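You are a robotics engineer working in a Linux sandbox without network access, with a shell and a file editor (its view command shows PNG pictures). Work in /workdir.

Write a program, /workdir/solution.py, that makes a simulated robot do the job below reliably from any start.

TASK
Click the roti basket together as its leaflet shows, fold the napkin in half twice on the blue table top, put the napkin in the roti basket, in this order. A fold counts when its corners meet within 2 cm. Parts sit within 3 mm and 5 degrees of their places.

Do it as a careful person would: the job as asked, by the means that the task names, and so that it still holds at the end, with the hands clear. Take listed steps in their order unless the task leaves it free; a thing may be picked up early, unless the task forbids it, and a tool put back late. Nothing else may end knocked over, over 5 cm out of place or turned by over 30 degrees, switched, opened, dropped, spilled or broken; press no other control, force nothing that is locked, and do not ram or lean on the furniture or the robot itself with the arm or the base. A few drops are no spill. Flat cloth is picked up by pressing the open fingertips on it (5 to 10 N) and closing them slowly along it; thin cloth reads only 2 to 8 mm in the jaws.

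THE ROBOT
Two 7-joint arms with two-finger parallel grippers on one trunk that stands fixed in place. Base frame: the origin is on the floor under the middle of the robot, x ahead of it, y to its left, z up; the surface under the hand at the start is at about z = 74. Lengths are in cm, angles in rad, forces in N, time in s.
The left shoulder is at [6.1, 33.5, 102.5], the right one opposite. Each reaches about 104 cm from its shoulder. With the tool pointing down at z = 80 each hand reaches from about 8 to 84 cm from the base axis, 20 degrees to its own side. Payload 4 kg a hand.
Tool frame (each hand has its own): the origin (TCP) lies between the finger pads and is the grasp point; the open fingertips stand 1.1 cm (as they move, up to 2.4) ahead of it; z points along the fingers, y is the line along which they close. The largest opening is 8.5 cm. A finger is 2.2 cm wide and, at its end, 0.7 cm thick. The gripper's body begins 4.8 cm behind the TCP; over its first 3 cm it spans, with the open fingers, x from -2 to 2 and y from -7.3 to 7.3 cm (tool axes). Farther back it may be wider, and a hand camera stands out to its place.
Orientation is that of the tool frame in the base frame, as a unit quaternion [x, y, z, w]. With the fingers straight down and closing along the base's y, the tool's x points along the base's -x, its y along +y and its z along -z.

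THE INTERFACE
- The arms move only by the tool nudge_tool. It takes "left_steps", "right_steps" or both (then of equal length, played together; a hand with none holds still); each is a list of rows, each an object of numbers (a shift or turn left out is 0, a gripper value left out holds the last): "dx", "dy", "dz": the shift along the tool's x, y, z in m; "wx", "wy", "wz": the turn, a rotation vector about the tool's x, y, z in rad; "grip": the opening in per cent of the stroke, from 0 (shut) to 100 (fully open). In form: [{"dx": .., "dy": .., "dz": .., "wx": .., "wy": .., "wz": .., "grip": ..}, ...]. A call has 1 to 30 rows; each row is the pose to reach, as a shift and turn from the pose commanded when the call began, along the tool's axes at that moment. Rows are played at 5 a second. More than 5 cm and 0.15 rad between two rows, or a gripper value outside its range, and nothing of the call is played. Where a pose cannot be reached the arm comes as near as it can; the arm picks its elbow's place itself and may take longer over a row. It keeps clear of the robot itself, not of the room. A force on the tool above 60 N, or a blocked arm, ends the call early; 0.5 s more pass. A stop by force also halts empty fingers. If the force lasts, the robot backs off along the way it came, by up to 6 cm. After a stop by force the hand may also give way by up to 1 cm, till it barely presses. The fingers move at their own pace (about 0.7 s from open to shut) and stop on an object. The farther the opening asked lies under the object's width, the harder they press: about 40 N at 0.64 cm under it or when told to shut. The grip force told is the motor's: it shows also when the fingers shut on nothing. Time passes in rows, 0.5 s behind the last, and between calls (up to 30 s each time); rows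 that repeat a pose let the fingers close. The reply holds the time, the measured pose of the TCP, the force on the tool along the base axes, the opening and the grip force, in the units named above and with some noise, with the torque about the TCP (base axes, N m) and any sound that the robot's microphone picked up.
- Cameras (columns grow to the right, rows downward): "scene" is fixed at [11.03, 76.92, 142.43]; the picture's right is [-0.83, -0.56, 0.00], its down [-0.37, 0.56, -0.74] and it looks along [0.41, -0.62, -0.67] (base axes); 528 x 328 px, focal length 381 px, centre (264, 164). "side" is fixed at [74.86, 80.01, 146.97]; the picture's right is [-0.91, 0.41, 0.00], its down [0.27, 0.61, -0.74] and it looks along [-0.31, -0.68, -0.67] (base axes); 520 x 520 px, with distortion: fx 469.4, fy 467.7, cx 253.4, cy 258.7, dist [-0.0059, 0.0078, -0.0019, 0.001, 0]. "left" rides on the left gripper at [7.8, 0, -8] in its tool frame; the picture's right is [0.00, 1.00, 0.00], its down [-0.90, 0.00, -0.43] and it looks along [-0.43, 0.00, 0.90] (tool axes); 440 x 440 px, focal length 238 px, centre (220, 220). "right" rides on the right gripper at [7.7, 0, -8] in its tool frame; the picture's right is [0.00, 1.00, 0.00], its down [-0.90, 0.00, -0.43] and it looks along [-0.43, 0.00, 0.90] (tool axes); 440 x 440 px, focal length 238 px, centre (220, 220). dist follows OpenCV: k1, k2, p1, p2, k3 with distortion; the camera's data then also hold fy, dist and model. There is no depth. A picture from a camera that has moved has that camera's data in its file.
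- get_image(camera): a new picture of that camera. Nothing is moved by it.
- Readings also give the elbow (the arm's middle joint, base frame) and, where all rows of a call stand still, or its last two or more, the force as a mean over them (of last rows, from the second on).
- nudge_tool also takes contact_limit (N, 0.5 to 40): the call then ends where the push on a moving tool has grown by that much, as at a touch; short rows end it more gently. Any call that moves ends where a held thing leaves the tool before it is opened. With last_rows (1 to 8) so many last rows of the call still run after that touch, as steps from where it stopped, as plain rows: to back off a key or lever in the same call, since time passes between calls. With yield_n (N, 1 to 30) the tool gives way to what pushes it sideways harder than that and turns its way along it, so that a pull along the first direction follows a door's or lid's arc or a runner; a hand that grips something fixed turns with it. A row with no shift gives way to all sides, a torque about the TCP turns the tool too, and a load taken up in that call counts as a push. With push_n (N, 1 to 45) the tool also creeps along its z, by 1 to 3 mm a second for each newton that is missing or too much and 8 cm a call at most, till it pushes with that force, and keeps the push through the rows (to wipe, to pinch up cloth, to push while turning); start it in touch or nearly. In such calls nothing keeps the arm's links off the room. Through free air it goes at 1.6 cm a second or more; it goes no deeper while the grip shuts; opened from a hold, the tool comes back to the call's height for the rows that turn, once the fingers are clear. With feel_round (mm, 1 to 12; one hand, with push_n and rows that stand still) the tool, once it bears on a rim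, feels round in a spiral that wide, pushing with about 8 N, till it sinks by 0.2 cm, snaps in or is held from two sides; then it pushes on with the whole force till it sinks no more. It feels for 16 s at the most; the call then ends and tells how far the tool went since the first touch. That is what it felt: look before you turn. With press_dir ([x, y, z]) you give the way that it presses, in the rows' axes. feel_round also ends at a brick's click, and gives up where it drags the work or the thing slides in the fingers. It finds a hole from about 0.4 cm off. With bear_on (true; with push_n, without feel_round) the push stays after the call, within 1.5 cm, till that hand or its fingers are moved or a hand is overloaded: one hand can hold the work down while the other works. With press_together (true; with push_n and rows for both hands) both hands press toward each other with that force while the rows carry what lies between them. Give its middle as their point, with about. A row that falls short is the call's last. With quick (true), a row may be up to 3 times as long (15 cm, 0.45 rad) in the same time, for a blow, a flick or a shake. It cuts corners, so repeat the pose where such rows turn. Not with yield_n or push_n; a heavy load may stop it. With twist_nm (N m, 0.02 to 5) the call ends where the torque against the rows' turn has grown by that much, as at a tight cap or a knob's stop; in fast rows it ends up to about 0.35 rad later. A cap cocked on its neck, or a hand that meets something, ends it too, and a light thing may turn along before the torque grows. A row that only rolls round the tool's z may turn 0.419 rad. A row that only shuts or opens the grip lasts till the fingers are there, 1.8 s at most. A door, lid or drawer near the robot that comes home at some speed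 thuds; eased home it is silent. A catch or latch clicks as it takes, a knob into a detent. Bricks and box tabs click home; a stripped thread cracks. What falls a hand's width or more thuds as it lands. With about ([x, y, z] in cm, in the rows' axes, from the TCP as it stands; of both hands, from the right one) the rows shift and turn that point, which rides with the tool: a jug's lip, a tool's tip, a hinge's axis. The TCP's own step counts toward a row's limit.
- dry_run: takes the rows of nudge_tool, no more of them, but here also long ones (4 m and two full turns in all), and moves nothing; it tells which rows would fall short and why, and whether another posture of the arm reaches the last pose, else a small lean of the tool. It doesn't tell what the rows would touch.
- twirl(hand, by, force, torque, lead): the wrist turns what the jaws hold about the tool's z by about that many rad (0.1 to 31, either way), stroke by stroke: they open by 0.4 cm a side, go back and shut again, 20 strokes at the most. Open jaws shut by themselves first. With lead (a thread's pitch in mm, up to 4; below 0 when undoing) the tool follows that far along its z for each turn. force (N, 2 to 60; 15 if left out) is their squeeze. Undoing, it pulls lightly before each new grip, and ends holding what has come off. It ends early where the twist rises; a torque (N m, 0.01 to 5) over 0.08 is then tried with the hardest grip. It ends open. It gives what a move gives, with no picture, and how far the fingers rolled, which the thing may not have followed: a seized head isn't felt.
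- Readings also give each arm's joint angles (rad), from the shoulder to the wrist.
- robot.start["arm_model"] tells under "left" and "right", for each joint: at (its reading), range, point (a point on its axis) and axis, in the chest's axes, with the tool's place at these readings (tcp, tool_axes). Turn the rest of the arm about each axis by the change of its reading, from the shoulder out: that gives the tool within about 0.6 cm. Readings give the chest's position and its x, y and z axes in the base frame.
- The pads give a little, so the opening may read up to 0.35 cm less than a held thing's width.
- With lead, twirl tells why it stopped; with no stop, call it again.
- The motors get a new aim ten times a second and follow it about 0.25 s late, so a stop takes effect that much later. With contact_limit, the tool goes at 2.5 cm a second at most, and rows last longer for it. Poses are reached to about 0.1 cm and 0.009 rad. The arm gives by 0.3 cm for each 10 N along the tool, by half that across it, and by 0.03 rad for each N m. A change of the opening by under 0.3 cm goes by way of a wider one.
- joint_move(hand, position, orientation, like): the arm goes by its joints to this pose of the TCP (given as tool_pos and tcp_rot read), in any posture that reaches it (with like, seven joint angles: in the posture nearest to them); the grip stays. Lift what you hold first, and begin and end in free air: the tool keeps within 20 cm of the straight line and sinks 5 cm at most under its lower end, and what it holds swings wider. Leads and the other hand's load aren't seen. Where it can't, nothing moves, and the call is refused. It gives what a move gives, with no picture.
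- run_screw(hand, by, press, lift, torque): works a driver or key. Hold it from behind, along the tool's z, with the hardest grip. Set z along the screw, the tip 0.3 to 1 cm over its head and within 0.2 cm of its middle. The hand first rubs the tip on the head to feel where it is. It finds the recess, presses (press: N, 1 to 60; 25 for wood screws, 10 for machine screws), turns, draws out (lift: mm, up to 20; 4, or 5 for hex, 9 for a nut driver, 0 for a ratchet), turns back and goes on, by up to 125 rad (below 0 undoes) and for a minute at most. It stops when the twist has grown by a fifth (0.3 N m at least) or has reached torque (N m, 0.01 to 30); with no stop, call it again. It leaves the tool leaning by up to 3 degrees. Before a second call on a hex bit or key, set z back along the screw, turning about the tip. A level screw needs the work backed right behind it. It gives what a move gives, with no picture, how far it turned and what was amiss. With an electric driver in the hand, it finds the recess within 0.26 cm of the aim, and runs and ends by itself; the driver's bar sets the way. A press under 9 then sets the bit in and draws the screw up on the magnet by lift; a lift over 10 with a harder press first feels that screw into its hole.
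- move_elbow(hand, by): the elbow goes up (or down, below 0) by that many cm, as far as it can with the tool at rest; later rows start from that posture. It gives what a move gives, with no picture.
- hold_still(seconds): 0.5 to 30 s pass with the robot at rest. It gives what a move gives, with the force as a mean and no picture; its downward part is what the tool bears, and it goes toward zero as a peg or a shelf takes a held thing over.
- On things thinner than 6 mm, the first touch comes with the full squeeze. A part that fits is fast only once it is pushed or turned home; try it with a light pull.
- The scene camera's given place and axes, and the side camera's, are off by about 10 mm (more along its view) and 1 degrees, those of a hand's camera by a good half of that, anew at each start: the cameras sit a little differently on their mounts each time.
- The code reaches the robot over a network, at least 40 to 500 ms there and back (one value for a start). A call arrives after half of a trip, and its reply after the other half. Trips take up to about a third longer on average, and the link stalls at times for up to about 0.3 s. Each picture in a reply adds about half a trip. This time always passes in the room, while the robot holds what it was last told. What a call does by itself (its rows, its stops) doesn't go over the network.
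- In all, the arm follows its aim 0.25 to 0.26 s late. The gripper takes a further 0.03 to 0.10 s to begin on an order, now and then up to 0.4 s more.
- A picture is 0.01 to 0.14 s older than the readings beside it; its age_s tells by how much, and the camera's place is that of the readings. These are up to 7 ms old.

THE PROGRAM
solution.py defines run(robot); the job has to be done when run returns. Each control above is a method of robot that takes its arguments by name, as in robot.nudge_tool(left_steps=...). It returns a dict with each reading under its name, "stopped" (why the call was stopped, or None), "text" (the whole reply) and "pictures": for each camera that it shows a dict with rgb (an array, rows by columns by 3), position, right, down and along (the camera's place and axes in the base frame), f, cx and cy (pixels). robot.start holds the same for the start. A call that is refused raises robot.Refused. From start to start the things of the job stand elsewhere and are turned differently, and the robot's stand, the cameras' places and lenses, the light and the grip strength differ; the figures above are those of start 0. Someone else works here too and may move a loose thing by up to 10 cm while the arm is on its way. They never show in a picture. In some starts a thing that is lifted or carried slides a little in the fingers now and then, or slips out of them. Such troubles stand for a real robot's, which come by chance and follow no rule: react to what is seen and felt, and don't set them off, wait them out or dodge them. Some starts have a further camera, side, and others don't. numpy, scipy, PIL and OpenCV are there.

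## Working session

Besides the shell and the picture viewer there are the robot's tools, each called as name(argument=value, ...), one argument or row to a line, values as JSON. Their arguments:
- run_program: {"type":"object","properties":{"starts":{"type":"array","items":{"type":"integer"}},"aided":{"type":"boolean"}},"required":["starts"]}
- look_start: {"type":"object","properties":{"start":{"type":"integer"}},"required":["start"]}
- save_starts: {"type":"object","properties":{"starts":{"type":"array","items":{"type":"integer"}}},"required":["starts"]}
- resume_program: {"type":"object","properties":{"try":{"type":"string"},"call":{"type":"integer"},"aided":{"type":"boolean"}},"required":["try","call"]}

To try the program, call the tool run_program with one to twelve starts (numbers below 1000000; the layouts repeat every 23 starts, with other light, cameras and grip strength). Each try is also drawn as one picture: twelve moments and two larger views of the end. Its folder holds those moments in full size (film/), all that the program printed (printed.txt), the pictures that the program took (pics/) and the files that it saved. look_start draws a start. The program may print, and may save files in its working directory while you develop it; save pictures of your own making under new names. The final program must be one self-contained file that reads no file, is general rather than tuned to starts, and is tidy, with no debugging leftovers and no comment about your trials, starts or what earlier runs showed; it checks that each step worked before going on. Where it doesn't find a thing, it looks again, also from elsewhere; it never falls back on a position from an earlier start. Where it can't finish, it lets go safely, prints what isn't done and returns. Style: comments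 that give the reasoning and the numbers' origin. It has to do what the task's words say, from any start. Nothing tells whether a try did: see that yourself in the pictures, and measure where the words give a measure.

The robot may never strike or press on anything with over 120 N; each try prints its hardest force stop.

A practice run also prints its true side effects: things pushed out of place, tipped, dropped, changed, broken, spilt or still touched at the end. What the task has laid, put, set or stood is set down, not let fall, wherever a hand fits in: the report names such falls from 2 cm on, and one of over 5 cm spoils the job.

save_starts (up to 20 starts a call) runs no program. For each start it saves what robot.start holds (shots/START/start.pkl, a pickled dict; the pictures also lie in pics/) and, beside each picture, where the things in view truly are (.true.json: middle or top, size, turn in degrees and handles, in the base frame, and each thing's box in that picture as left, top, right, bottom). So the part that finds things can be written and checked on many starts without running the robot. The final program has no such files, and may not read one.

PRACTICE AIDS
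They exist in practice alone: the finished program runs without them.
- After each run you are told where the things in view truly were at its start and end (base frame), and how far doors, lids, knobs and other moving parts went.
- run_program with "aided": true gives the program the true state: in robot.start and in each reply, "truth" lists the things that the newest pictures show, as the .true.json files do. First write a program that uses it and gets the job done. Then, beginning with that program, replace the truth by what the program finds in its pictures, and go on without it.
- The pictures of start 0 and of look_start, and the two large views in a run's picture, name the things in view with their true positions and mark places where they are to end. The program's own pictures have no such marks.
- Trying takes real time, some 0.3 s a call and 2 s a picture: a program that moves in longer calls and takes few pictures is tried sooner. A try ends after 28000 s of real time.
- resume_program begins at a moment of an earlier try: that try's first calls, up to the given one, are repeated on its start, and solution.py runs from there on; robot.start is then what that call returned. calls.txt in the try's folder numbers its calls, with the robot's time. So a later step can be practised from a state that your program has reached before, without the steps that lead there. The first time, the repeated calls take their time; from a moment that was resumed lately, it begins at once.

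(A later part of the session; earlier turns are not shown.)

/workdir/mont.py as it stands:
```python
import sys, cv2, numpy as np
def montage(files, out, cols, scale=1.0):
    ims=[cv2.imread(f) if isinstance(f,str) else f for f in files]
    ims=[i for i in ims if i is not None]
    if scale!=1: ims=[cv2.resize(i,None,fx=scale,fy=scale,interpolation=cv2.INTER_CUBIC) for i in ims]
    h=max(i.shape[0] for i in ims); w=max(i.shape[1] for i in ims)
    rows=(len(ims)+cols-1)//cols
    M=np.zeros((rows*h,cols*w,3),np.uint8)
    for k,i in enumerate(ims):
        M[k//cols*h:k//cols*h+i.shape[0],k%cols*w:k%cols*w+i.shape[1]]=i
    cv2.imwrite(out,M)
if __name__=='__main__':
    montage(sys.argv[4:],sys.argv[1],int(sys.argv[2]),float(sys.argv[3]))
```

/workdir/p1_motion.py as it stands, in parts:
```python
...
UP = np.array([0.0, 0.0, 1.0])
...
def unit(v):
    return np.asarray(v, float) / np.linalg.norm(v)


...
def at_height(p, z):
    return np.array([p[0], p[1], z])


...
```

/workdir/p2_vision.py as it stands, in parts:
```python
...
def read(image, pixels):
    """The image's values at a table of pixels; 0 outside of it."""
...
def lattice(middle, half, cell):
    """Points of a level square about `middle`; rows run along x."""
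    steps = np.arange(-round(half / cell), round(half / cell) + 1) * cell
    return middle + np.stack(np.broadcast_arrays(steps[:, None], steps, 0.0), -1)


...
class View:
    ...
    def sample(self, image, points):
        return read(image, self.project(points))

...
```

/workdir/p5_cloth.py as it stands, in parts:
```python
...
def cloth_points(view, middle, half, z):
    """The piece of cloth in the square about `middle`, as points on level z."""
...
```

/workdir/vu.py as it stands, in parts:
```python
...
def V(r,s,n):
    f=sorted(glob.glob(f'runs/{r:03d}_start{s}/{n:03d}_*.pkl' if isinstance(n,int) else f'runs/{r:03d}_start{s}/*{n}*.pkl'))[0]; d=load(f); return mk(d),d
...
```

run_program(
  starts=[0,2,4,5,7,8,11,12,14,15,16,19],
  aided=true,
)

```text
start 0: the program ran to its end; ended at 253 s after 98 calls; force stops 0; side effects: none; picture: runs/041_start0/film.png
truly, at the start (base frame, cm): roti basket middle [57.6, -37.9, 76.2], turned -93.0 degrees; steam grid middle [49.2, 22.5, 74.8], turned 91.0 degrees; steam grid middle [48.7, 42.1, 74.8], turned 159.0 degrees; basket handle middle [68.0, 33.8, 77.2], turned -90.0 degrees; rim trim middle [43.7, -29.8, 74.6], turned -89.0 degrees; basket handle middle [68.0, 26.8, 77.2], turned -90.0 degrees; rim trim middle [74.8, -32.1, 74.6], turned -77.0 degrees; napkin middle [57.6, -2.8, 74.0], its own corners [[41.2, 12.2, 74.1], [42.6, -18.0, 74.1], [73.0, -17.3, 74.2], [71.6, 13.0, 74.1]], 100% lying open; blue table top top [70.0, -6.7, 74.0], turned -90.0 degrees; roti basket top [57.6, -37.9, 75.2], turned -93.0 degrees; roti basket leaflet middle [86.2, 4.4, 87.3], turned -90.0 degrees
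truly, at the end (base frame, cm): roti basket middle [57.6, -37.9, 76.2], turned -93.0 degrees; steam grid middle [49.2, 22.5, 74.8], turned 91.0 degrees; steam grid middle [48.7, 42.1, 74.8], turned 159.0 degrees; basket handle middle [68.0, 33.8, 77.2], turned -90.0 degrees; rim trim middle [43.7, -29.8, 74.6], turned -89.0 degrees; basket handle middle [68.0, 26.8, 77.2], turned -90.0 degrees; rim trim middle [74.8, -32.1, 74.6], turned -77.0 degrees; napkin middle [45.8, -3.3, 74.2], its own corners [[53.4, 12.3, 74.1], [52.6, -18.0, 74.1], [53.3, -18.2, 74.3], [52.8, 11.9, 74.2]], 53% lying open; blue table top top [70.0, -6.7, 74.0], turned -90.0 degrees; roti basket top [57.6, -37.9, 75.2], turned -93.0 degrees

start 2: the program ran to its end; ended at 248 s after 107 calls; force stops 0; side effects: none; picture: runs/041_start2/film.png
truly, at the start (base frame, cm): roti basket middle [55.9, -33.5, 76.2], turned 85.0 degrees; steam grid middle [48.7, 18.9, 74.8], turned -91.0 degrees; steam grid middle [49.5, 39.0, 74.8], turned 68.0 degrees; basket handle middle [68.0, 33.8, 77.2], turned -90.0 degrees; rim trim middle [40.6, -25.5, 74.6], turned -97.0 degrees; basket handle middle [68.0, 26.8, 77.2], turned -90.0 degrees; rim trim middle [85.8, -35.1, 74.6], turned -177.0 degrees; napkin middle [56.3, 2.1, 74.1], its own corners [[39.9, 16.9, 74.9], [41.4, -13.2, 74.1], [71.7, -12.3, 74.2], [70.2, 17.9, 74.1]], 100% lying open; blue table top top [70.0, -6.7, 74.0], turned -90.0 degrees; roti basket top [55.9, -33.5, 75.2], turned 85.0 degrees
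truly, at the end (base frame, cm): roti basket middle [55.9, -33.5, 76.2], turned 85.0 degrees; steam grid middle [47.7, 20.8, 74.8], turned -84.0 degrees; steam grid middle [49.5, 39.0, 74.8], turned 68.0 degrees; basket handle middle [68.0, 33.8, 77.2], turned -90.0 degrees; rim trim middle [40.6, -25.5, 74.6], turned -97.0 degrees; basket handle middle [68.0, 26.8, 77.2], turned -90.0 degrees; rim trim middle [85.8, -35.1, 74.6], turned -177.0 degrees; napkin middle [47.4, 2.0, 74.2], its own corners [[54.7, 17.5, 75.2], [54.5, -12.5, 74.1], [54.8, -12.9, 74.3], [54.1, 17.1, 75.1]], 52% lying open; blue table top top [70.0, -6.7, 74.0], turned -90.0 degrees; roti basket top [55.9, -33.5, 75.2], turned 85.0 degrees

start 4: the program ran to its end; ended at 320 s after 116 calls; force stops 0; side effects: none; picture: runs/041_start4/film.png
truly, at the start (base frame, cm): roti basket middle [50.1, -39.2, 76.2], turned -90.0 degrees; steam grid middle [46.2, 17.3, 74.8], turned -70.0 degrees; steam grid middle [45.3, 33.1, 74.8], turned 93.0 degrees; basket handle middle [63.0, 28.7, 77.2], turned -90.0 degrees; rim trim middle [36.3, -37.0, 74.6], turned 87.0 degrees; basket handle middle [63.0, 21.8, 77.2], turned -90.0 degrees; rim trim middle [66.6, -32.6, 74.6], turned -75.0 degrees; napkin middle [52.6, -7.8, 74.0], its own corners [[36.3, 7.2, 74.1], [37.6, -23.1, 74.1], [68.0, -22.3, 74.2], [66.6, 7.9, 74.1]], 100% lying open; blue table top top [65.0, -11.7, 74.0], turned -90.0 degrees; roti basket top [50.1, -39.2, 75.2], turned -90.0 degrees; roti basket leaflet middle [86.1, -7.0, 87.3], turned -94.0 degrees
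truly, at the end (base frame, cm): roti basket middle [50.1, -39.2, 76.2], turned -90.0 degrees; steam grid middle [46.1, 17.3, 74.8], turned -70.0 degrees; steam grid middle [45.3, 33.1, 74.8], turned 93.0 degrees; basket handle middle [63.0, 28.7, 77.2], turned -90.0 degrees; rim trim middle [36.3, -37.0, 74.6], turned 87.0 degrees; basket handle middle [63.0, 21.8, 77.2], turned -90.0 degrees; rim trim middle [66.6, -32.6, 74.6], turned -75.0 degrees; napkin middle [42.9, -3.9, 74.2], its own corners [[49.6, 11.9, 74.1], [50.1, -18.4, 74.1], [50.3, -18.8, 74.3], [49.4, 11.4, 74.2]], 52% lying open; blue table top top [65.0, -11.7, 74.0], turned -90.0 degrees; roti basket top [50.1, -39.2, 75.2], turned -90.0 degrees

start 5: the program ran to its end; ended at 71 s after 28 calls; force stops 0; side effects: none; picture: runs/041_start5/film.png
truly, at the start (base frame, cm): roti basket middle [50.5, -26.1, 76.2], turned -97.0 degrees; steam grid middle [44.1, 32.6, 74.8], turned -93.0 degrees; steam grid middle [46.0, 51.4, 74.8], turned 115.0 degrees; basket handle middle [63.0, 43.8, 77.2], turned -90.0 degrees; rim trim middle [33.7, -25.5, 74.6], turned -94.0 degrees; basket handle middle [63.0, 36.8, 77.2], turned -90.0 degrees; rim trim middle [73.1, -18.4, 74.6], turned 63.0 degrees; napkin middle [52.6, 7.2, 74.0], its own corners [[36.2, 22.2, 74.1], [37.6, -8.0, 74.1], [68.0, -7.3, 74.2], [66.6, 23.0, 74.1]], 100% lying open; blue table top top [65.0, 3.3, 74.0], turned -90.0 degrees; roti basket top [50.5, -26.1, 75.2], turned -97.0 degrees; roti basket leaflet middle [83.1, 13.9, 87.3], turned -92.0 degrees
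truly, at the end (base frame, cm): roti basket middle [50.5, -26.1, 76.2], turned -97.0 degrees; steam grid middle [44.1, 32.6, 74.8], turned -93.0 degrees; steam grid middle [46.0, 51.4, 74.8], turned 115.0 degrees; basket handle middle [63.0, 43.8, 77.2], turned -90.0 degrees; rim trim middle [33.7, -25.5, 74.6], turned -94.0 degrees; basket handle middle [63.0, 36.8, 77.2], turned -90.0 degrees; rim trim middle [73.1, -18.4, 74.6], turned 63.0 degrees; napkin middle [42.6, 6.9, 74.2], its own corners [[50.8, 22.7, 74.1], [49.2, -7.5, 74.1], [47.2, -9.4, 74.1], [50.7, 20.6, 74.2]], 54% lying open; blue table top top [65.0, 3.3, 74.0], turned -90.0 degrees; roti basket top [50.5, -26.1, 75.2], turned -97.0 degrees

start 7: the program ran to its end; ended at 215 s after 98 calls; force stops 0; side effects: none; picture: runs/041_start7/film.png
truly, at the start (base frame, cm): roti basket middle [56.0, -37.8, 76.2], turned -85.0 degrees; steam grid middle [48.1, 22.2, 74.8], turned -60.0 degrees; steam grid middle [48.1, 43.8, 74.8], turned 41.0 degrees; basket handle middle [68.0, 33.8, 77.2], turned -90.0 degrees; rim trim middle [39.8, -30.0, 74.6], turned -91.0 degrees; basket handle middle [68.0, 26.8, 77.2], turned -90.0 degrees; rim trim middle [87.3, -27.1, 74.6], turned -20.0 degrees; napkin middle [54.3, -5.6, 74.0], its own corners [[39.2, 10.7, 74.1], [38.1, -19.5, 74.1], [68.4, -21.2, 74.2], [69.5, 9.0, 74.1]], 100% lying open; blue table top top [70.0, -6.7, 74.0], turned -90.0 degrees; roti basket top [56.0, -37.8, 75.2], turned -85.0 degrees
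truly, at the end (base frame, cm): roti basket middle [56.0, -37.8, 76.2], turned -85.0 degrees; steam grid middle [48.1, 22.2, 74.8], turned -60.0 degrees; steam grid middle [48.1, 43.8, 74.8], turned 41.0 degrees; basket handle middle [68.0, 33.8, 77.2], turned -90.0 degrees; rim trim middle [39.8, -30.0, 74.6], turned -91.0 degrees; basket handle middle [68.0, 26.8, 77.2], turned -90.0 degrees; rim trim middle [87.3, -27.1, 74.6], turned -20.0 degrees; napkin middle [43.9, -4.2, 74.2], its own corners [[51.1, 11.5, 74.1], [51.2, -18.8, 74.1], [51.4, -19.2, 74.2], [50.6, 11.0, 74.2]], 53% lying open; blue table top top [70.0, -6.7, 74.0], turned -90.0 degrees; roti basket top [56.0, -37.8, 75.2], turned -85.0 degrees

start 8: the program ran to its end; ended at 251 s after 107 calls; force stops 0; side effects: none; picture: runs/041_start8/film.png
truly, at the start (base frame, cm): roti basket middle [55.3, -37.9, 76.2], turned -90.0 degrees; steam grid middle [51.8, 19.1, 74.8], turned -90.0 degrees; steam grid middle [46.5, 36.4, 74.8], turned -9.0 degrees; basket handle middle [68.0, 33.7, 77.2], turned -90.0 degrees; rim trim middle [39.8, -34.9, 74.6], turned 95.0 degrees; basket handle middle [68.0, 26.8, 77.2], turned -90.0 degrees; rim trim middle [81.1, -35.7, 74.6], turned 75.0 degrees; napkin middle [56.2, -6.4, 74.0], its own corners [[39.5, 8.2, 74.1], [41.7, -22.0, 74.1], [72.0, -20.4, 74.2], [69.8, 9.8, 74.1]], 100% lying open; blue table top top [70.0, -6.7, 74.0], turned -90.0 degrees; roti basket top [55.3, -37.9, 75.2], turned -90.0 degrees; roti basket leaflet middle [87.4, -4.2, 87.3], turned -87.0 degrees
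truly, at the end (base frame, cm): roti basket middle [55.3, -37.9, 76.2], turned -90.0 degrees; steam grid middle [51.8, 19.1, 74.8], turned -90.0 degrees; steam grid middle [46.5, 36.4, 74.8], turned -9.0 degrees; basket handle middle [68.0, 33.7, 77.2], turned -90.0 degrees; rim trim middle [39.8, -34.9, 74.6], turned 95.0 degrees; basket handle middle [68.0, 26.8, 77.2], turned -90.0 degrees; rim trim middle [81.1, -35.7, 74.6], turned 75.0 degrees; napkin middle [44.8, -4.4, 74.2], its own corners [[52.4, 11.0, 74.1], [51.0, -19.0, 74.1], [52.2, -19.5, 74.2], [52.1, 10.6, 74.2]], 53% lying open; blue table top top [70.0, -6.7, 74.0], turned -90.0 degrees; roti basket top [55.3, -37.9, 75.2], turned -90.0 degrees

start 11: the program ran to its end; ended at 302 s after 116 calls; force stops 0; side effects: none; picture: runs/041_start11/film.png
truly, at the start (base frame, cm): roti basket middle [56.5, -42.2, 76.2], turned -90.0 degrees; steam grid middle [50.4, 16.7, 74.8], turned -67.0 degrees; steam grid middle [47.5, 33.9, 74.8], turned 103.0 degrees; basket handle middle [68.0, 23.8, 77.2], turned -90.0 degrees; rim trim middle [40.4, -42.8, 74.6], turned 113.0 degrees; basket handle middle [68.0, 16.8, 77.2], turned -90.0 degrees; rim trim middle [77.5, -39.5, 74.6], turned -149.0 degrees; napkin middle [57.1, -10.3, 74.0], its own corners [[40.1, 3.9, 74.1], [42.9, -26.2, 74.1], [73.1, -24.0, 74.2], [70.4, 6.2, 74.1]], 100% lying open; blue table top top [70.0, -16.7, 74.0], turned -90.0 degrees; roti basket top [56.5, -42.2, 75.2], turned -90.0 degrees; roti basket leaflet middle [89.7, -9.7, 87.3], turned -95.0 degrees
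truly, at the end (base frame, cm): roti basket middle [56.5, -42.2, 76.2], turned -90.0 degrees; steam grid middle [50.8, 17.0, 74.8], turned -67.0 degrees; steam grid middle [47.5, 33.9, 74.8], turned 103.0 degrees; basket handle middle [68.0, 23.8, 77.2], turned -90.0 degrees; rim trim middle [40.4, -42.8, 74.6], turned 113.0 degrees; basket handle middle [68.0, 16.8, 77.2], turned -90.0 degrees; rim trim middle [77.5, -39.5, 74.6], turned -149.0 degrees; napkin middle [47.6, -4.0, 74.2], its own corners [[54.4, 11.7, 74.1], [55.0, -18.6, 74.1], [55.3, -18.7, 74.3], [54.1, 11.4, 74.2]], 51% lying open; blue table top top [70.0, -16.7, 74.0], turned -90.0 degrees; roti basket top [56.5, -42.2, 75.2], turned -90.0 degrees

start 12: the program ran to its end; ended at 231 s after 98 calls; force stops 0; side effects: none; picture: runs/041_start12/film.png
truly, at the start (base frame, cm): roti basket middle [46.4, -38.0, 76.2], turned -88.0 degrees; steam grid middle [44.6, 21.8, 74.8], turned -89.0 degrees; steam grid middle [47.0, 40.4, 74.8], turned 30.0 degrees; basket handle middle [63.0, 28.8, 77.2], turned -90.0 degrees; rim trim middle [32.2, -18.4, 74.6], turned -92.0 degrees; basket handle middle [63.0, 21.8, 77.2], turned -90.0 degrees; rim trim middle [73.0, -46.6, 74.6], turned 46.0 degrees; napkin middle [52.6, -7.8, 74.0], its own corners [[36.3, 7.2, 74.1], [37.6, -23.0, 74.1], [68.0, -22.3, 74.2], [66.6, 8.0, 74.1]], 100% lying open; blue table top top [65.0, -11.7, 74.0], turned -90.0 degrees; roti basket top [46.4, -38.0, 75.2], turned -88.0 degrees; roti basket leaflet middle [83.7, -14.1, 87.3], turned -101.0 degrees
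truly, at the end (base frame, cm): roti basket middle [46.4, -38.0, 76.2], turned -88.0 degrees; steam grid middle [44.6, 21.8, 74.8], turned -89.0 degrees; steam grid middle [47.0, 40.4, 74.8], turned 30.0 degrees; basket handle middle [63.0, 28.8, 77.2], turned -90.0 degrees; rim trim middle [32.2, -18.4, 74.6], turned -92.0 degrees; basket handle middle [63.0, 21.8, 77.2], turned -90.0 degrees; rim trim middle [73.0, -46.6, 74.6], turned 46.0 degrees; napkin middle [43.6, -4.4, 74.2], its own corners [[50.9, 11.4, 74.1], [50.9, -18.9, 74.1], [51.1, -19.3, 74.3], [50.3, 10.9, 74.2]], 53% lying open; blue table top top [65.0, -11.7, 74.0], turned -90.0 degrees; roti basket top [46.4, -38.0, 75.2], turned -88.0 degrees

start 14: the program ran to its end; ended at 49 s after 18 calls; force stops 0; side effects: none; picture: runs/041_start14/film.png
truly, at the start (base frame, cm): roti basket middle [54.9, -37.8, 76.2], turned -91.0 degrees; steam grid middle [49.6, 18.0, 74.8], turned -91.0 degrees; steam grid middle [44.6, 41.9, 74.8], turned 164.0 degrees; basket handle middle [68.0, 33.8, 77.2], turned -90.0 degrees; rim trim middle [40.0, -38.3, 74.6], turned 99.0 degrees; basket handle middle [68.0, 26.8, 77.2], turned -90.0 degrees; rim trim middle [76.6, -38.0, 74.6], turned 167.0 degrees; napkin middle [57.6, -2.8, 74.0], its own corners [[41.2, 12.2, 74.1], [42.6, -18.0, 74.1], [73.0, -17.3, 74.2], [71.6, 13.0, 74.1]], 100% lying open; blue table top top [70.0, -6.7, 74.0], turned -90.0 degrees; roti basket top [54.9, -37.8, 75.2], turned -91.0 degrees
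truly, at the end (base frame, cm): roti basket middle [54.9, -37.8, 76.2], turned -91.0 degrees; steam grid middle [49.6, 18.0, 74.8], turned -91.0 degrees; steam grid middle [44.6, 41.9, 74.8], turned 164.0 degrees; basket handle middle [68.0, 33.8, 77.2], turned -90.0 degrees; rim trim middle [40.0, -38.3, 74.6], turned 99.0 degrees; basket handle middle [68.0, 26.8, 77.2], turned -90.0 degrees; rim trim middle [76.6, -38.0, 74.6], turned 167.0 degrees; napkin middle [49.1, -2.3, 74.2], its own corners [[55.8, 13.4, 75.0], [56.5, -16.5, 74.1], [56.7, -17.0, 74.3], [55.6, 12.9, 75.1]], 53% lying open; blue table top top [70.0, -6.7, 74.0], turned -90.0 degrees; roti basket top [54.9, -37.8, 75.2], turned -91.0 degrees

start 15: the program ran to its end; ended at 260 s after 107 calls; force stops 0; side effects: none; picture: runs/041_start15/film.png
truly, at the start (base frame, cm): roti basket middle [49.7, -37.9, 76.2], turned 80.0 degrees; steam grid middle [42.2, 23.5, 74.8], turned -92.0 degrees; steam grid middle [53.6, 42.8, 74.8], turned 76.0 degrees; basket handle middle [63.0, 33.8, 77.2], turned -90.0 degrees; rim trim middle [34.3, -39.1, 74.6], turned -83.0 degrees; basket handle middle [63.0, 26.8, 77.2], turned -90.0 degrees; rim trim middle [68.8, -33.6, 74.6], turned 103.0 degrees; napkin middle [52.8, -1.0, 74.0], its own corners [[36.4, 14.0, 74.1], [37.8, -16.2, 74.1], [68.2, -15.4, 74.2], [66.8, 14.8, 74.1]], 100% lying open; blue table top top [65.0, -6.7, 74.0], turned -90.0 degrees; roti basket top [49.7, -37.9, 75.2], turned 80.0 degrees
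truly, at the end (base frame, cm): roti basket middle [49.7, -37.9, 76.2], turned 80.0 degrees; steam grid middle [42.2, 23.5, 74.8], turned -92.0 degrees; steam grid middle [53.6, 42.8, 74.8], turned 76.0 degrees; basket handle middle [63.0, 33.8, 77.2], turned -90.0 degrees; rim trim middle [34.3, -39.1, 74.6], turned -83.0 degrees; basket handle middle [63.0, 26.8, 77.2], turned -90.0 degrees; rim trim middle [68.8, -33.6, 74.6], turned 103.0 degrees; napkin middle [42.5, -1.2, 74.2], its own corners [[49.6, 14.6, 74.1], [49.8, -15.7, 74.1], [50.1, -16.2, 74.3], [49.2, 14.1, 74.2]], 53% lying open; blue table top top [65.0, -6.7, 74.0], turned -90.0 degrees; roti basket top [49.7, -37.9, 75.2], turned 80.0 degrees

start 16: the program ran to its end; ended at 327 s after 116 calls; force stops 0; side effects: none; picture: runs/041_start16/film.png
truly, at the start (base frame, cm): roti basket middle [56.0, -35.2, 76.2], turned -90.0 degrees; steam grid middle [49.5, 22.1, 74.8], turned -84.0 degrees; steam grid middle [51.3, 41.0, 74.8], turned -135.0 degrees; basket handle middle [68.0, 33.8, 77.2], turned -90.0 degrees; rim trim middle [42.8, -43.3, 74.6], turned 87.0 degrees; basket handle middle [68.0, 26.8, 77.2], turned -90.0 degrees; rim trim middle [85.1, -36.2, 74.6], turned -23.0 degrees; napkin middle [54.3, -2.8, 74.0], its own corners [[40.0, 14.2, 74.1], [37.5, -15.9, 74.1], [67.6, -19.1, 74.2], [70.2, 11.0, 74.1]], 100% lying open; blue table top top [70.0, -6.7, 74.0], turned -90.0 degrees; roti basket top [56.0, -35.2, 75.2], turned -90.0 degrees
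truly, at the end (base frame, cm): roti basket middle [56.0, -35.2, 76.2], turned -90.0 degrees; steam grid middle [49.5, 22.1, 74.8], turned -84.0 degrees; steam grid middle [51.3, 41.0, 74.8], turned -135.0 degrees; basket handle middle [68.0, 33.8, 77.2], turned -90.0 degrees; rim trim middle [42.8, -43.3, 74.6], turned 87.0 degrees; basket handle middle [68.0, 26.8, 77.2], turned -90.0 degrees; rim trim middle [85.1, -36.2, 74.6], turned -23.0 degrees; napkin middle [42.0, -1.9, 74.2], its own corners [[49.2, 13.8, 74.1], [49.2, -16.5, 74.1], [49.5, -16.8, 74.3], [48.6, 13.4, 74.2]], 53% lying open; blue table top top [70.0, -6.7, 74.0], turned -90.0 degrees; roti basket top [56.0, -35.2, 75.2], turned -90.0 degrees

start 19: the program ran to its end; ended at 115 s after 48 calls; force stops 0; side effects: none; picture: runs/041_start19/film.png
truly, at the start (base frame, cm): roti basket middle [57.4, -40.6, 76.2], turned -91.0 degrees; steam grid middle [47.0, 16.4, 74.8], turned -97.0 degrees; steam grid middle [53.0, 35.0, 74.8], turned 16.0 degrees; basket handle middle [68.0, 28.7, 77.2], turned -90.0 degrees; rim trim middle [42.7, -36.6, 74.6], turned -90.0 degrees; basket handle middle [68.0, 21.8, 77.2], turned -90.0 degrees; rim trim middle [58.7, -25.5, 74.6], turned -7.0 degrees; napkin middle [57.6, -7.8, 74.0], its own corners [[41.3, 7.2, 74.1], [42.6, -23.1, 74.1], [73.0, -22.3, 74.2], [71.6, 7.9, 74.1]], 100% lying open; blue table top top [70.0, -11.7, 74.0], turned -90.0 degrees; roti basket top [57.4, -40.6, 75.2], turned -91.0 degrees; roti basket leaflet middle [85.8, -3.3, 87.3], turned -96.0 degrees
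truly, at the end (base frame, cm): roti basket middle [57.4, -40.6, 76.2], turned -91.0 degrees; steam grid middle [47.0, 16.4, 74.8], turned -97.0 degrees; steam grid middle [53.0, 35.0, 74.8], turned 16.0 degrees; basket handle middle [68.0, 28.7, 77.2], turned -90.0 degrees; rim trim middle [42.7, -36.6, 74.6], turned -90.0 degrees; basket handle middle [68.0, 21.8, 77.2], turned -90.0 degrees; rim trim middle [58.7, -25.5, 74.6], turned -7.0 degrees; napkin middle [48.3, -4.6, 74.2], its own corners [[56.2, 10.9, 75.1], [54.8, -19.0, 74.1], [54.3, -20.4, 74.2], [56.1, 9.8, 74.5]], 52% lying open; blue table top top [70.0, -11.7, 74.0], turned -90.0 degrees; roti basket top [57.4, -40.6, 75.2], turned -91.0 degrees
```

```bash
cd /workdir; for s in 0 7 14 2 8 15 4 11 16 5 12 19; do echo "# $s $(head -1 runs/041_start$s/log.txt | cut -c5-6): $(grep PIN runs/041_start$s/log.txt | awk '{printf "%s+%s/%s+%s ",$4,$5,$7,$8}')"; tail -3 runs/041_start$s/log.txt | cut -c1-110| tr '\n' ' '; echo; done
```

```text
# 0 v0: 1.9+2.0/2.1+1.7 1.5+1.8/2.0+1.4 1.5+2.0/2.1+1.6 1.7+1.8/2.1+1.2 1.5+1.8/1.9+1.5 1.5+1.8/2.0+1.3 1.3+2.1/2.0+1.5 1.6+2.0/1.7+1.6 1.5+2.0/2.0+1.2 
PIN v0 L 1.5 2.0 R 2.0 1.2 op 0.19 0.21 z 76.53 top 75.7 len0 29.8 29.6 off [-0.05 -0.03] HANG [76.9 77.1 77.  77.6] [-0.01 -0.81 -0.31  1.19] 92.2 LAY [0.6 0.3] [-0.7  0.2] [13.59 12.89 13.59 12.99] 
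# 7 v0: 1.9+1.9/2.0+1.6 1.7+1.9/1.9+1.5 2.0+1.8/1.8+1.7 1.9+1.7/1.9+1.6 1.7+2.0/1.9+1.6 1.9+1.7/1.8+1.5 1.6+1.8/1.9+1.5 1.6+1.9/2.0+1.4 1.5+2.0/1.8+1.6 
PIN v0 L 1.5 2.0 R 1.8 1.6 op 0.21 0.21 z 76.54 top 75.6 len0 30.1 30.2 off [-0.13 -0.05] HANG [77.  77.1 77.2 77.5] [ 0.17 -0.93 -0.33  1.07] 92.2 LAY [0.5 0.5] [-0.2  0.4] [13.37 13.47 13.67 12.87] 
# 14 v0: 3.3+2.6/1.9+1.6 
PIN v0 L 3.3 2.6 R 1.9 1.6 op 0.2 0.17 z 76.6 top 75.6 len0 30.4 30.4 off [ 0.07 -0.1 ] HANG [78.  77.  77.1 78.9] [ 0.31 -0.29  0.91  2.01] 92.0 LAY [0.2 0.3] [-0.2  0.5] [11.71 13.51 13.71 11.51] 
# 2 v1: 1.8+2.1/2.1+1.6 1.6+2.0/2.3+1.5 1.6+1.9/1.8+1.3 0.8+1.0/2.2+1.3 1.3+2.0/1.9+1.4 1.7+1.9/1.9+1.5 1.4+1.8/2.0+1.4 1.5+1.6/2.0+2.1 1.7+1.9/1.9+1.4 
PIN v1 L 1.7 1.9 R 1.9 1.4 op 0.23 0.2 z 76.54 top 75.8 len0 30.0 29.8 off [ 0.05 -0.06] HANG [76.8 77.1 77.1 77.5] [-0.07 -1.27 -0.87  1.63] 92.2 LAY [0.7 0.5] [-0.3  0.5] [13.53 13.33 13.63 12.83] 
# 8 v1: 1.7+2.2/2.0+1.7 1.5+1.9/2.0+1.5 1.4+2.2/1.9+1.5 1.6+1.8/2.0+1.4 1.8+1.9/2.1+1.4 1.7+1.9/1.8+1.4 1.8+1.7/2.0+1.5 1.7+2.0/2.0+1.4 1.7+1.8/2.0+1.5 
PIN v1 L 1.7 1.8 R 2.0 1.5 op 0.19 0.18 z 76.54 top 75.6 len0 30.0 30.0 off [-0.    0.14] HANG [76.9 77.2 77.  77.6] [ 0.33 -1.07  0.73  1.53] 92.1 LAY [0.3 0.4] [-1.2  0.5] [13.33 11.73 12.93 13.03] 
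# 15 v1: 1.7+2.1/1.8+1.7 1.7+1.9/2.0+1.5 1.7+1.8/1.8+1.6 1.5+1.7/2.1+1.4 1.5+2.0/1.9+1.5 1.8+1.5/1.8+1.6 1.3+1.7/2.0+1.5 1.4+1.5/2.1+1.5 1.7+1.9/2.1+1.4 
PIN v1 L 1.7 1.9 R 2.1 1.4 op 0.22 0.22 z 76.51 top 75.7 len0 30.1 30.0 off [0.05 0.17] HANG [76.9 77.  77.  77.5] [ 0.09 -1.11 -0.61  1.39] 92.2 LAY [0.4 0.5] [-0.3  0.5] [13.19 13.49 13.79 12.79] 
# 4 v2: 1.8+2.2/1.5+1.7 2.0+-0.5/1.9+1.6 2.0+-0.1/1.3+1.5 2.2+0.1/1.4+1.5 1.8+-0.6/1.5+2.0 1.5+1.4/1.8+1.1 1.5+1.7/1.5+1.5 0.9+1.6/1.6+1.2 0.9+1.6/1.6+1.2 
PIN v2 L 0.9 1.6 R 1.6 1.2 op 0.19 0.15 z 76.54 top 75.8 len0 28.8 30.0 off [-0.19  0.11] HANG [77.6 77.2 77.2 77.7] [-1.06 -0.56  1.14  1.24] 92.5 LAY [0.3 0.5] [-0.3  0.4] [12.84 13.34 13.64 12.54] 
# 11 v2: 1.6+2.2/2.0+1.6 1.7+1.9/1.5+1.6 1.4+2.1/1.7+1.6 1.5+2.0/1.8+1.5 1.6+1.9/1.2+1.6 1.6+1.9/1.5+1.2 1.5+2.0/1.8+1.6 1.4+2.0/1.9+1.5 1.5+1.9/1.4+1.2 
PIN v2 L 1.5 1.9 R 1.4 1.2 op 0.21 0.2 z 76.52 top 75.6 len0 29.8 29.9 off [ 0.08 -0.02] HANG [77.4 77.4 77.3 78. ] [ 0.24 -0.66  0.44  1.54] 92.4 LAY [0.6 0.3] [-0.3  0.2] [12.84 13.44 13.74 12.24] 
# 16 v2: 1.5+2.3/1.5+1.4 1.6+2.0/1.7+1.4 1.8+1.8/1.5+1.4 1.6+2.1/1.5+1.6 0.8+2.0/1.6+1.2 0.9+1.9/1.8+1.6 0.8+1.9/1.8+1.4 1.1+1.6/1.5+1.2 1.6+1.7/1.5+1.5 
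PIN v2 L 1.6 1.7 R 1.5 1.5 op 0.2 0.19 z 76.54 top 75.6 len0 29.7 30.0 off [ 0.03 -0.02] HANG [77.3 77.4 77.3 78.1] [ 0.22 -0.88 -0.28  1.82] 92.5 LAY [0.7 0.5] [-0.3  0.3] [13.42 13.42 13.72 12.72] 
# 5 v3: 2.0+2.0/2.5+1.9 1.7+1.6/2.6+2.9 
PIN v3 L 1.7 1.6 R 2.6 2.9 op 0.16 0.2 z 76.52 top 76.3 len0 29.9 29.9 off [-0.02  0.04] HANG [76.9 77.5 80.3 77. ] [-0.06 -1.36 -0.06  0.54] 92.1 LAY [0.1 2.1] [2.1 1.9] [13.34 11.74  9.64 13.24] 
# 12 v3: 1.9+2.0/2.1+1.7 1.8+2.0/2.0+1.5 1.8+1.7/1.9+1.5 1.5+1.8/2.0+1.5 1.7+2.0/1.9+1.3 1.6+2.0/2.0+1.2 1.7+1.5/1.9+1.5 1.6+1.7/1.9+1.4 1.6+1.4/2.1+1.3 
PIN v3 L 1.6 1.4 R 2.1 1.3 op 0.21 0.22 z 76.51 top 75.6 len0 29.4 29.9 off [0.09 0.09] HANG [77.1 77.1 77.2 77.7] [ 0.23 -0.47  0.53  1.73] 92.2 LAY [0.6 0.5] [-0.2  0.4] [13.43 13.43 13.63 12.83] 
# 19 v3: 1.8+1.9/2.2+1.6 1.9+1.7/2.1+1.5 2.0+1.7/1.8+1.7 1.9+1.4/2.5+2.9 
PIN v3 L 1.9 1.4 R 2.5 2.9 op 0.36 0.32 z 76.54 top 76.6 len0 29.9 29.7 off [ 0.06 -0.06] HANG [77.  78.5 80.3 77.2] [-0.  -3.1 -0.8  0.5] 92.8 LAY [0.1 1.1] [0.6 1.4] [13.2 11.7 11.1 13.1] 
```

```bash
cd /workdir
cat > t30.py <<'E'
exec(open('vu.py').read()); exec(open('p5_cloth.py').read())
L=[]
for s in (1,14,21):
    v,d=V(38,s,'middle_line') if glob.glob(f'runs/038_start{s}/*middle_line*') else V(38,s,'look_down')
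    t=[t for t in d['truth'] if t['name']=='napkin'][0]; c=np.array(t['own_corners']); m=c.mean(0)
    P=cloth_points(v,m,18,74.1); u=unit((c[0]+c[3]-c[1]-c[2])*[1,1,0]); x=np.cross(u,UP)
    X,Y=(P-m)@x,(P-m)@u
    print(s,'corners',((c-m)@np.array([x,u]).T).round(1).tolist())
    for nm,A,B in(('left',X,Y),('right',X,-Y),('far',Y,X),('near',Y,-X)):
        print(' ',nm,np.array([B[abs(A-k)<0.2].max() for k in np.arange(-13.5,14,1.5)]).round(1))
    im=v.sample(v.rgb,lattice(at_height(m,74.1),17,0.05))[::-1,::-1,::-1]; L.append(im.astype(np.uint8))
montage(L[:2],'tmp.png',2,1)
E
ls runs/038_start14/*.pkl | tail -4; python t30.py
```

```text
runs/038_start14/062_look_down_r.pkl
runs/038_start14/069_look_down_r.pkl
runs/038_start14/070_look_down_r.pkl
runs/038_start14/074_look_down_r.pkl
1 corners [[-15.2, 15.1], [-14.7, -15.0], [14.7, -15.0], [15.2, 14.9]]
  left [15.2 15.  14.9 14.8 14.6 14.7 14.7 14.7 14.7 14.7 14.6 14.5 14.4 14.4 14.3 14.4 14.5 14.7 14.9]
  right [15.3 15.1 15.1 15.  15.1 15.2 15.3 15.5 15.7 15.8 15.9 15.8 15.7 15.6 15.4 15.3 15.2 15.1 15.2]
  far [15.8 15.8 15.9 15.6 15.7 15.8 15.9 16.2 16.4 16.4 16.5 16.3 16.4 16.  16.  15.6 15.6 15.5 15.5]
  near [14.8 14.6 14.5 14.3 14.2 14.2 14.2 14.1 14.2 14.2 14.2 14.1 14.  14.1 14.1 14.3 14.6 14.9 15.2]
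14 corners [[-15.2, 15.4], [-15.2, -14.8], [15.2, -15.5], [15.2, 14.8]]
  left [15.4 15.3 15.1 15.  15.  15.  14.9 14.9 14.9 14.8 14.7 14.6 14.4 14.3 14.4 14.4 14.5 14.7 14.8]
  right [14.9 14.9 14.8 14.9 15.  15.1 15.3 15.6 15.7 15.8 15.8 15.8 15.7 15.6 15.6 15.4 15.4 15.4 15.4]
  far [15.1 15.2 15.1 15.1 15.2 15.3 15.6 15.8 16.  16.  16.  15.9 15.7 15.6 15.5 15.3 15.3 15.3 15.2]
  near [15.3 15.3 15.  14.8 14.7 14.6 14.6 14.7 14.6 14.6 14.5 14.4 14.3 14.3 14.4 14.5 14.7 15.1 15.2]
21 corners [[-15.2, 15.5], [-15.2, -14.9], [15.2, -15.4], [15.2, 14.8]]
  left [15.4 15.3 15.1 15.  15.  15.  14.9 14.9 14.9 14.8 14.8 14.6 14.5 14.4 14.4 14.4 14.6 14.8 14.9]
  right [14.9 14.9 14.9 14.9 15.  15.1 15.2 15.5 15.6 15.7 15.8 15.8 15.7 15.6 15.5 15.4 15.4 15.3 15.3]
  far [15.4 15.4 15.3 15.3 15.4 15.5 15.7 15.9 16.1 16.2 16.2 16.1 15.9 15.7 15.6 15.5 15.4 15.5 15.3]
  near [15.1 15.  14.8 14.6 14.5 14.4 14.4 14.5 14.5 14.4 14.4 14.3 14.2 14.2 14.3 14.4 14.6 15.  15.1]
```

View /workdir/tmp.png

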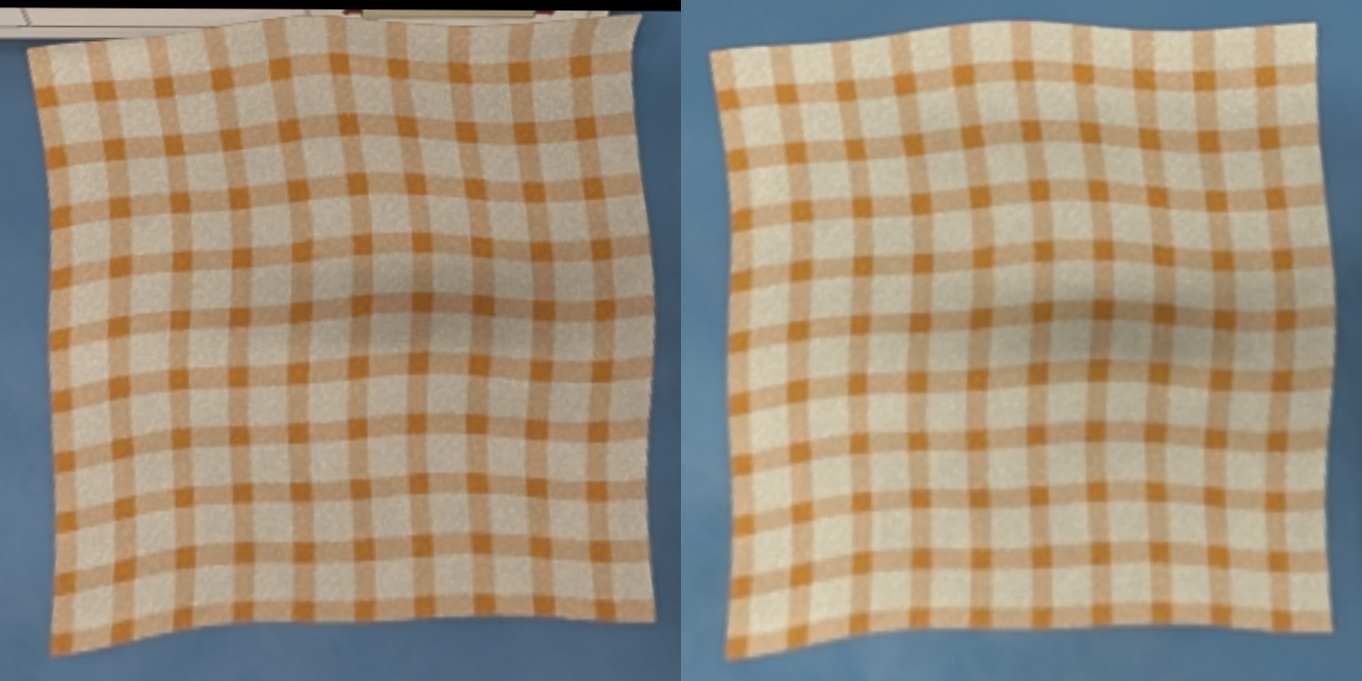

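```bash
cd /workdir && cat > nl.py <<'E'
import sys,re,ast,glob,numpy as np
np.set_printoptions(precision=1,suppress=True,linewidth=200)
run=sys.argv[1]; ss=sys.argv[2:] or sorted(int(f.split('start')[-1]) for f in glob.glob(f'runs/{run}_start*'))
for s in ss:
    print('#',s); seen=False
    for l in open(f'runs/{run}_start{s}/log.txt'):
        m=re.match(r'NAP (\w+) \S+ (\[\[.*?\]\]) top (\S+)',l)
        if m and (seen or m[1]=='fold2'):
            seen=True; c=np.array(ast.literal_eval(m[2]))[:,:2]; d=max(np.linalg.norm(a-b) for a in c for b in c)
            print(f' {m[1]:6s} A',c[0],'B',c[1]-c[0],'C',c[2]-c[0],'D',c[3]-c[0],f'max {d:.1f} top',m[3])
E
python nl.py 038 1 7 17 20 21 22; python mont.py tmp.png 3 1 $(for s in 1 7 17 20 21 22; do ls runs/038_start$s/*look_down_r.png | tail -1; done)
```

```text
# 1
 fold2  A [53.7 17.3] B [-0.2 -0.7] C [-0.6  0.3] D [-0.8 -0.2] max 1.1 top 76.7
 pinch  A [53.5 17.5] B [-0.2 -0.7] C [-0.6  0.2] D [-0.8 -0.2] max 1.0 top 77.1
 carry  A [ 48.5 -21.7] B [ 0.6 -0.7] C [-0.3 -0.6] D [-0.1 -0.8] max 0.9 top 86.5
 carry  A [ 54.3 -35.6] B [ 0.1 -1. ] C [-0.6 -1. ] D [-0.3 -1. ] max 1.2 top 80.7
 end    A [ 54.2 -35.6] B [ 0.2 -1. ] C [-0.5 -0.9] D [-0.3 -0.9] max 1.0 top 79.2
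# 7
 fold2  A [52.9 22.2] B [-0.4  0.2] C [-1.2  1.3] D [-0.5 -0.4] max 1.8 top 76.0
 pinch  A [52.7 22.5] B [-0.4  0. ] C [-1.2  1.2] D [-0.5 -0.5] max 1.8 top 76.7
 carry  A [ 46.1 -13.7] B [-0.4 -0.9] C [-1.6 -1.2] D [ 0.3 -0.7] max 2.0 top 86.2
 carry  A [ 52.3 -27.1] B [-1.6 -1.7] C [-2.2 -1.9] D [ 0.  -0.8] max 2.9 top 80.4
 end    A [ 52. -27.] B [-1.5 -1.8] C [-2.1 -2. ] D [ 0.1 -0.8] max 2.9 top 79.3
# 17
 fold2  A [57.9 18.4] B [ 0.  -0.4] C [-0.5  0.7] D [-0.6 -0.4] max 1.2 top 76.1
 pinch  A [57.8 18.6] B [ 0.1 -0.5] C [-0.5  0.5] D [-0.5 -0.4] max 1.2 top 76.8
 carry  A [ 53.4 -15.4] B [ 0.3 -0.4] C [-0.7 -0.4] D [ 0.  -0.7] max 1.0 top 86.1
 carry  A [ 58.2 -28.9] B [-0.6 -0.8] C [-1.4 -1.2] D [ 0.  -0.7] max 1.8 top 80.3
 end    A [ 58.2 -28.9] B [-0.6 -0.8] C [-1.5 -1.1] D [ 0.  -0.7] max 1.9 top 79.3
# 20
 fold2  A [51.  24.1] B [ 0.2 -0.7] C [-0.1  0.3] D [-0.4 -0.5] max 1.0 top 77.0
 pinch  A [51.  24.2] B [ 0.1 -1. ] C [-0.1  0.1] D [-0.4 -0.5] max 1.1 top 76.9
 carry  A [43.2 -5.2] B [ 1. -1.] C [ 0.  -0.6] D [ 0.3 -0.6] max 1.4 top 86.0
 carry  A [ 48.8 -19.1] B [-0.2 -1.5] C [-1.1 -1.5] D [-0.1 -0.8] max 1.9 top 80.3
 end    A [ 48.8 -19.1] B [-0.2 -1.6] C [-1.1 -1.5] D [-0.1 -0.8] max 1.9 top 78.6
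# 21
 fold2  A [51. 22.] B [-0.2 -0.1] C [-0.5  0.9] D [-0.6 -0.4] max 1.3 top 76.1
 pinch  A [50.9 22.6] B [-0.1 -0.1] C [-0.6  0.8] D [-0.6 -0.4] max 1.2 top 76.6
 carry  A [ 44.7 -15.9] B [-0.1 -0.3] C [-1.  -0.1] D [ 0.1 -0.7] max 1.3 top 85.9
 carry  A [ 51.5 -29.4] B [-0.7 -0.7] C [-1.4 -0.5] D [-0.1 -0.9] max 1.5 top 80.2
 end    A [ 51.4 -29.4] B [-0.7 -0.6] C [-1.3 -0.5] D [ 0.  -0.9] max 1.4 top 79.4
# 22
 fold2  A [53.7 22.2] B [-0.1 -0.7] C [-0.6  0.2] D [-0.9 -0.3] max 1.0 top 76.5
 pinch  A [53.6 22.2] B [-0.3 -0.9] C [-0.7  0.1] D [-0.9 -0.3] max 1.1 top 76.7
 carry  A [ 47.3 -10.3] B [-1.3 -1.9] C [-1.8 -2.1] D [-0.2 -0.9] max 2.8 top 86.1
 carry  A [ 53.7 -23.2] B [-3.5 -3.2] C [-3.2 -3.4] D [-0.6 -1.1] max 4.7 top 80.2
 end    A [ 53.5 -22.9] B [-2.5 -3.3] C [-3.2 -3.5] D [-0.6 -1.1] max 4.7 top 78.1
```

View /workdir/tmp.png

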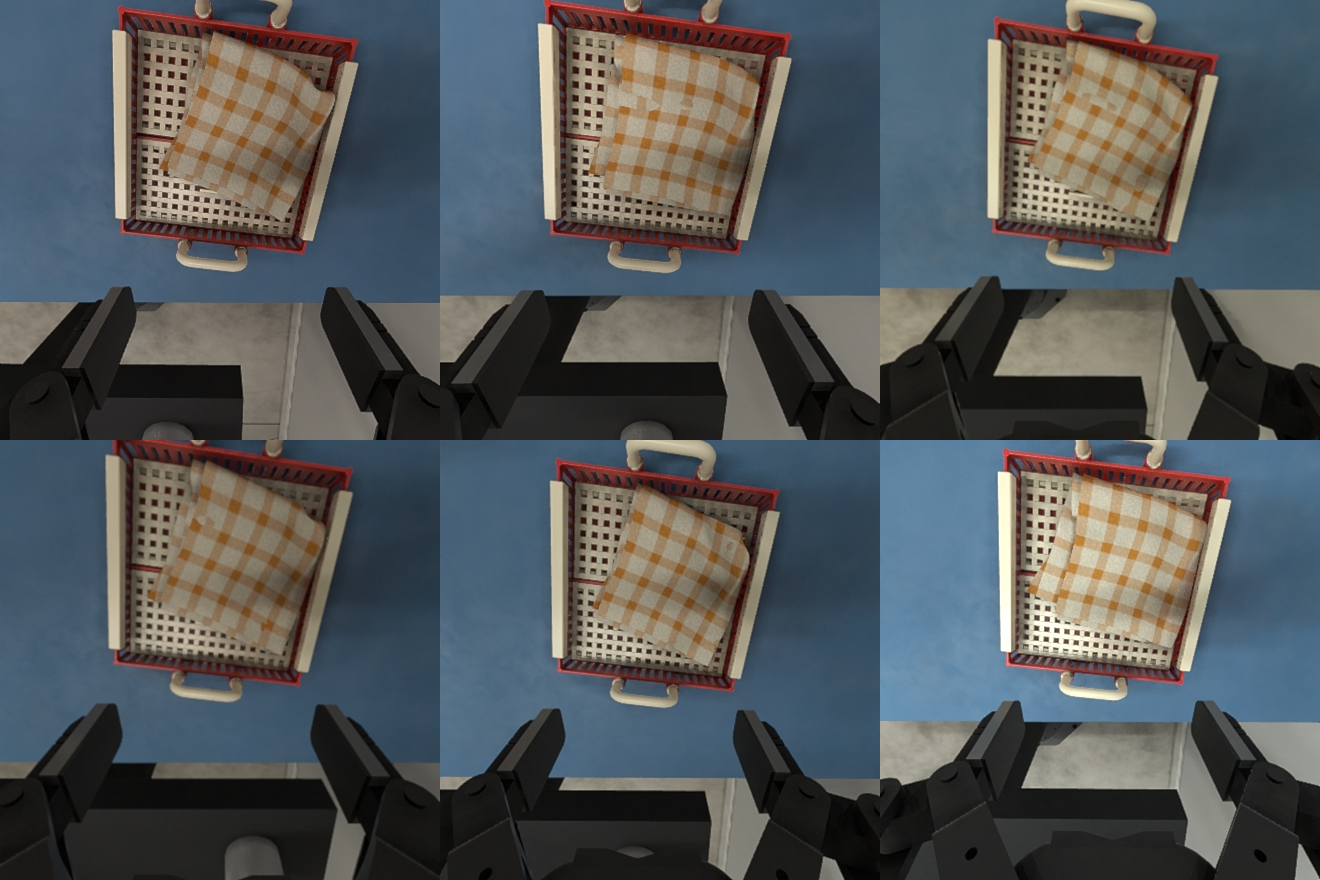

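```bash
cd /workdir && python - <<'E'
import glob,numpy as np
np.set_printoptions(precision=1,suppress=True,linewidth=200)
def comp(c,az):
    r=np.array([np.cos(np.radians(az)),np.sin(np.radians(az))]); t=np.array([-r[1],r[0]]); d=(c-c[0])[1:,:2]
    return f"t{d@t} r{d@r}"
for f in sorted(glob.glob('runs/033_start*/log.txt'),key=lambda f:int(f.split('start')[1].split('/')[0])):
    R={int(l.split()[1]):np.array(l.split()[2:],float) for l in open(f) if l.startswith('RES')}
    if 3 not in R: continue
    phi,back,H=R[3][:3]; c4=R[3][3:15].reshape(4,3); c9=R[3][15:].reshape(4,3); c6=R[2][15:].reshape(4,3)
    print(f"phi {phi:2.0f} back {back:3.0f} H {H} op {R[1][1]}",comp(c4,46),'|',comp(c6,83+phi),'|',comp(c9,83+phi),'zA',c9[0,2])
E
for s in 1 7 17 20 21 22; do grep "NAP" runs/038_start$s/log.txt | tail -4 | sed 's/.*op//' | tr '\n' ' '; echo; done
```

```text
phi  0 back   0 H 6.5 op 0.33 t[0.4 1.6 0.2] r[-0.4 -0.2 -0.6] | t[0.4 1.4 0.1] r[-1.3 -0.7 -0.9] | t[3.5 4.2 2.2] r[-2.1 -1.8 -1.4] zA 74.5
phi 15 back   0 H 6.5 op 0.26 t[-0.1  1.3  0.2] r[-0.6 -0.3 -0.7] | t[-0.1  1.2  0.1] r[-0.9 -0.5 -0.8] | t[0.6 2.1 0.2] r[-1.3 -1.1 -0.8] zA 74.5
phi 30 back   0 H 6.5 op 0.36 t[-0.6  0.5  0.2] r[-0.6 -0.2 -0.6] | t[-0.4  0.6  0.3] r[-0.9 -0.4 -0.7] | t[0.1 0.9 0.6] r[-1.2 -0.9 -0.9] zA 74.5
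phi  0 back -30 H 6.5 op 0.32 t[0.4 1.4 0.2] r[-0.3 -0.1 -0.7] | t[0.4 1.5 0. ] r[-0.9 -1.  -0.8] | t[0.7 2.3 0.5] r[-0.8 -1.1 -0.9] zA 74.5
phi 15 back -30 H 6.5 op 0.34 t[-0.3  1.2 -0.1] r[-0.4 -0.  -0.6] | t[ 0.2  1.5 -0. ] r[-1.3 -1.2 -0.5] | t[0.4 1.6 0.1] r[-1.7 -1.6 -0.6] zA 74.5
phi 30 back -30 H 6.5 op 0.26 t[-0.6  0.5  0.3] r[-0.4 -0.2 -0.7] | t[-0.2  0.5  0.4] r[-0.6 -0.4 -0.8] | t[-0.4  0.7  0.5] r[ 0.1 -0.1 -0.6] zA 74.5
phi  0 back   0 H 9.0 op 0.23 t[-0.6  0.4  0.1] r[-0.5 -0.1 -0.6] | t[-0.4  0.7  0.1] r[-0.9 -0.4 -0.7] | t[-0.2  1.1  0.1] r[-1.3 -0.8 -0.7] zA 74.6
phi 15 back   0 H 9.0 op 0.29 t[-0.7  0.1  0.2] r[-0.2  0.2 -0.7] | t[-0.5  0.   0.1] r[-0.7 -0.1 -0.6] | t[0.1 0.9 0.5] r[-0.9 -0.4 -0.6] zA 74.5
phi 30 back   0 H 9.0 op 0.37 t[0.1 1.1 0.1] r[-0.5 -0.3 -0.8] | t[ 0.1  1.1 -0. ] r[-0.7 -0.5 -0.8] | t[-0.3  1.   0.2] r[-0.9 -0.8 -0.9] zA 74.5
phi  0 back -30 H 9.0 op 0.26 t[0.1 1.3 0.1] r[-0.4 -0.  -0.6] | t[-0.2  1.3 -0.1] r[-0.9 -0.7 -0.9] | t[0.  1.9 0.2] r[-0.5 -0.5 -0.7] zA 74.5
phi 15 back -30 H 9.0 op 0.3 t[-0.4  0.8  0.1] r[-0.6 -0.2 -0.6] | t[-0.2  0.7  0.1] r[-1.  -0.4 -0.6] | t[1.5 2.3 0.4] r[-1.4 -0.8 -0.6] zA 74.5
phi 30 back -30 H 9.0 op 0.25 t[0.2 1.2 0.2] r[-0.6 -0.2 -0.7] | t[0.5 1.3 0.2] r[-0.9 -0.3 -0.7] | t[0.5 1.6 0.3] r[-0.5 -0.4 -0.5] zA 74.5
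 [8.52, 0.36]  [8.52, 0.36]  [8.52, 0.36]  [8.52, 8.49] 
 [8.51, 0.4]  [8.51, 0.31]  [8.51, 0.31]  [8.51, 8.51] 
 [8.53, 0.28]  [8.53, 0.28]  [8.53, 0.28]  [8.53, 8.52] 
 [8.55, 0.33]  [8.55, 0.25]  [8.55, 0.25]  [8.55, 8.56] 
 [8.54, 0.72]  [8.54, 0.3]  [8.54, 0.3]  [8.54, 8.53] 
 [8.49, 0.33]  [8.49, 0.28]  [8.49, 0.28]  [8.49, 8.54] 
```

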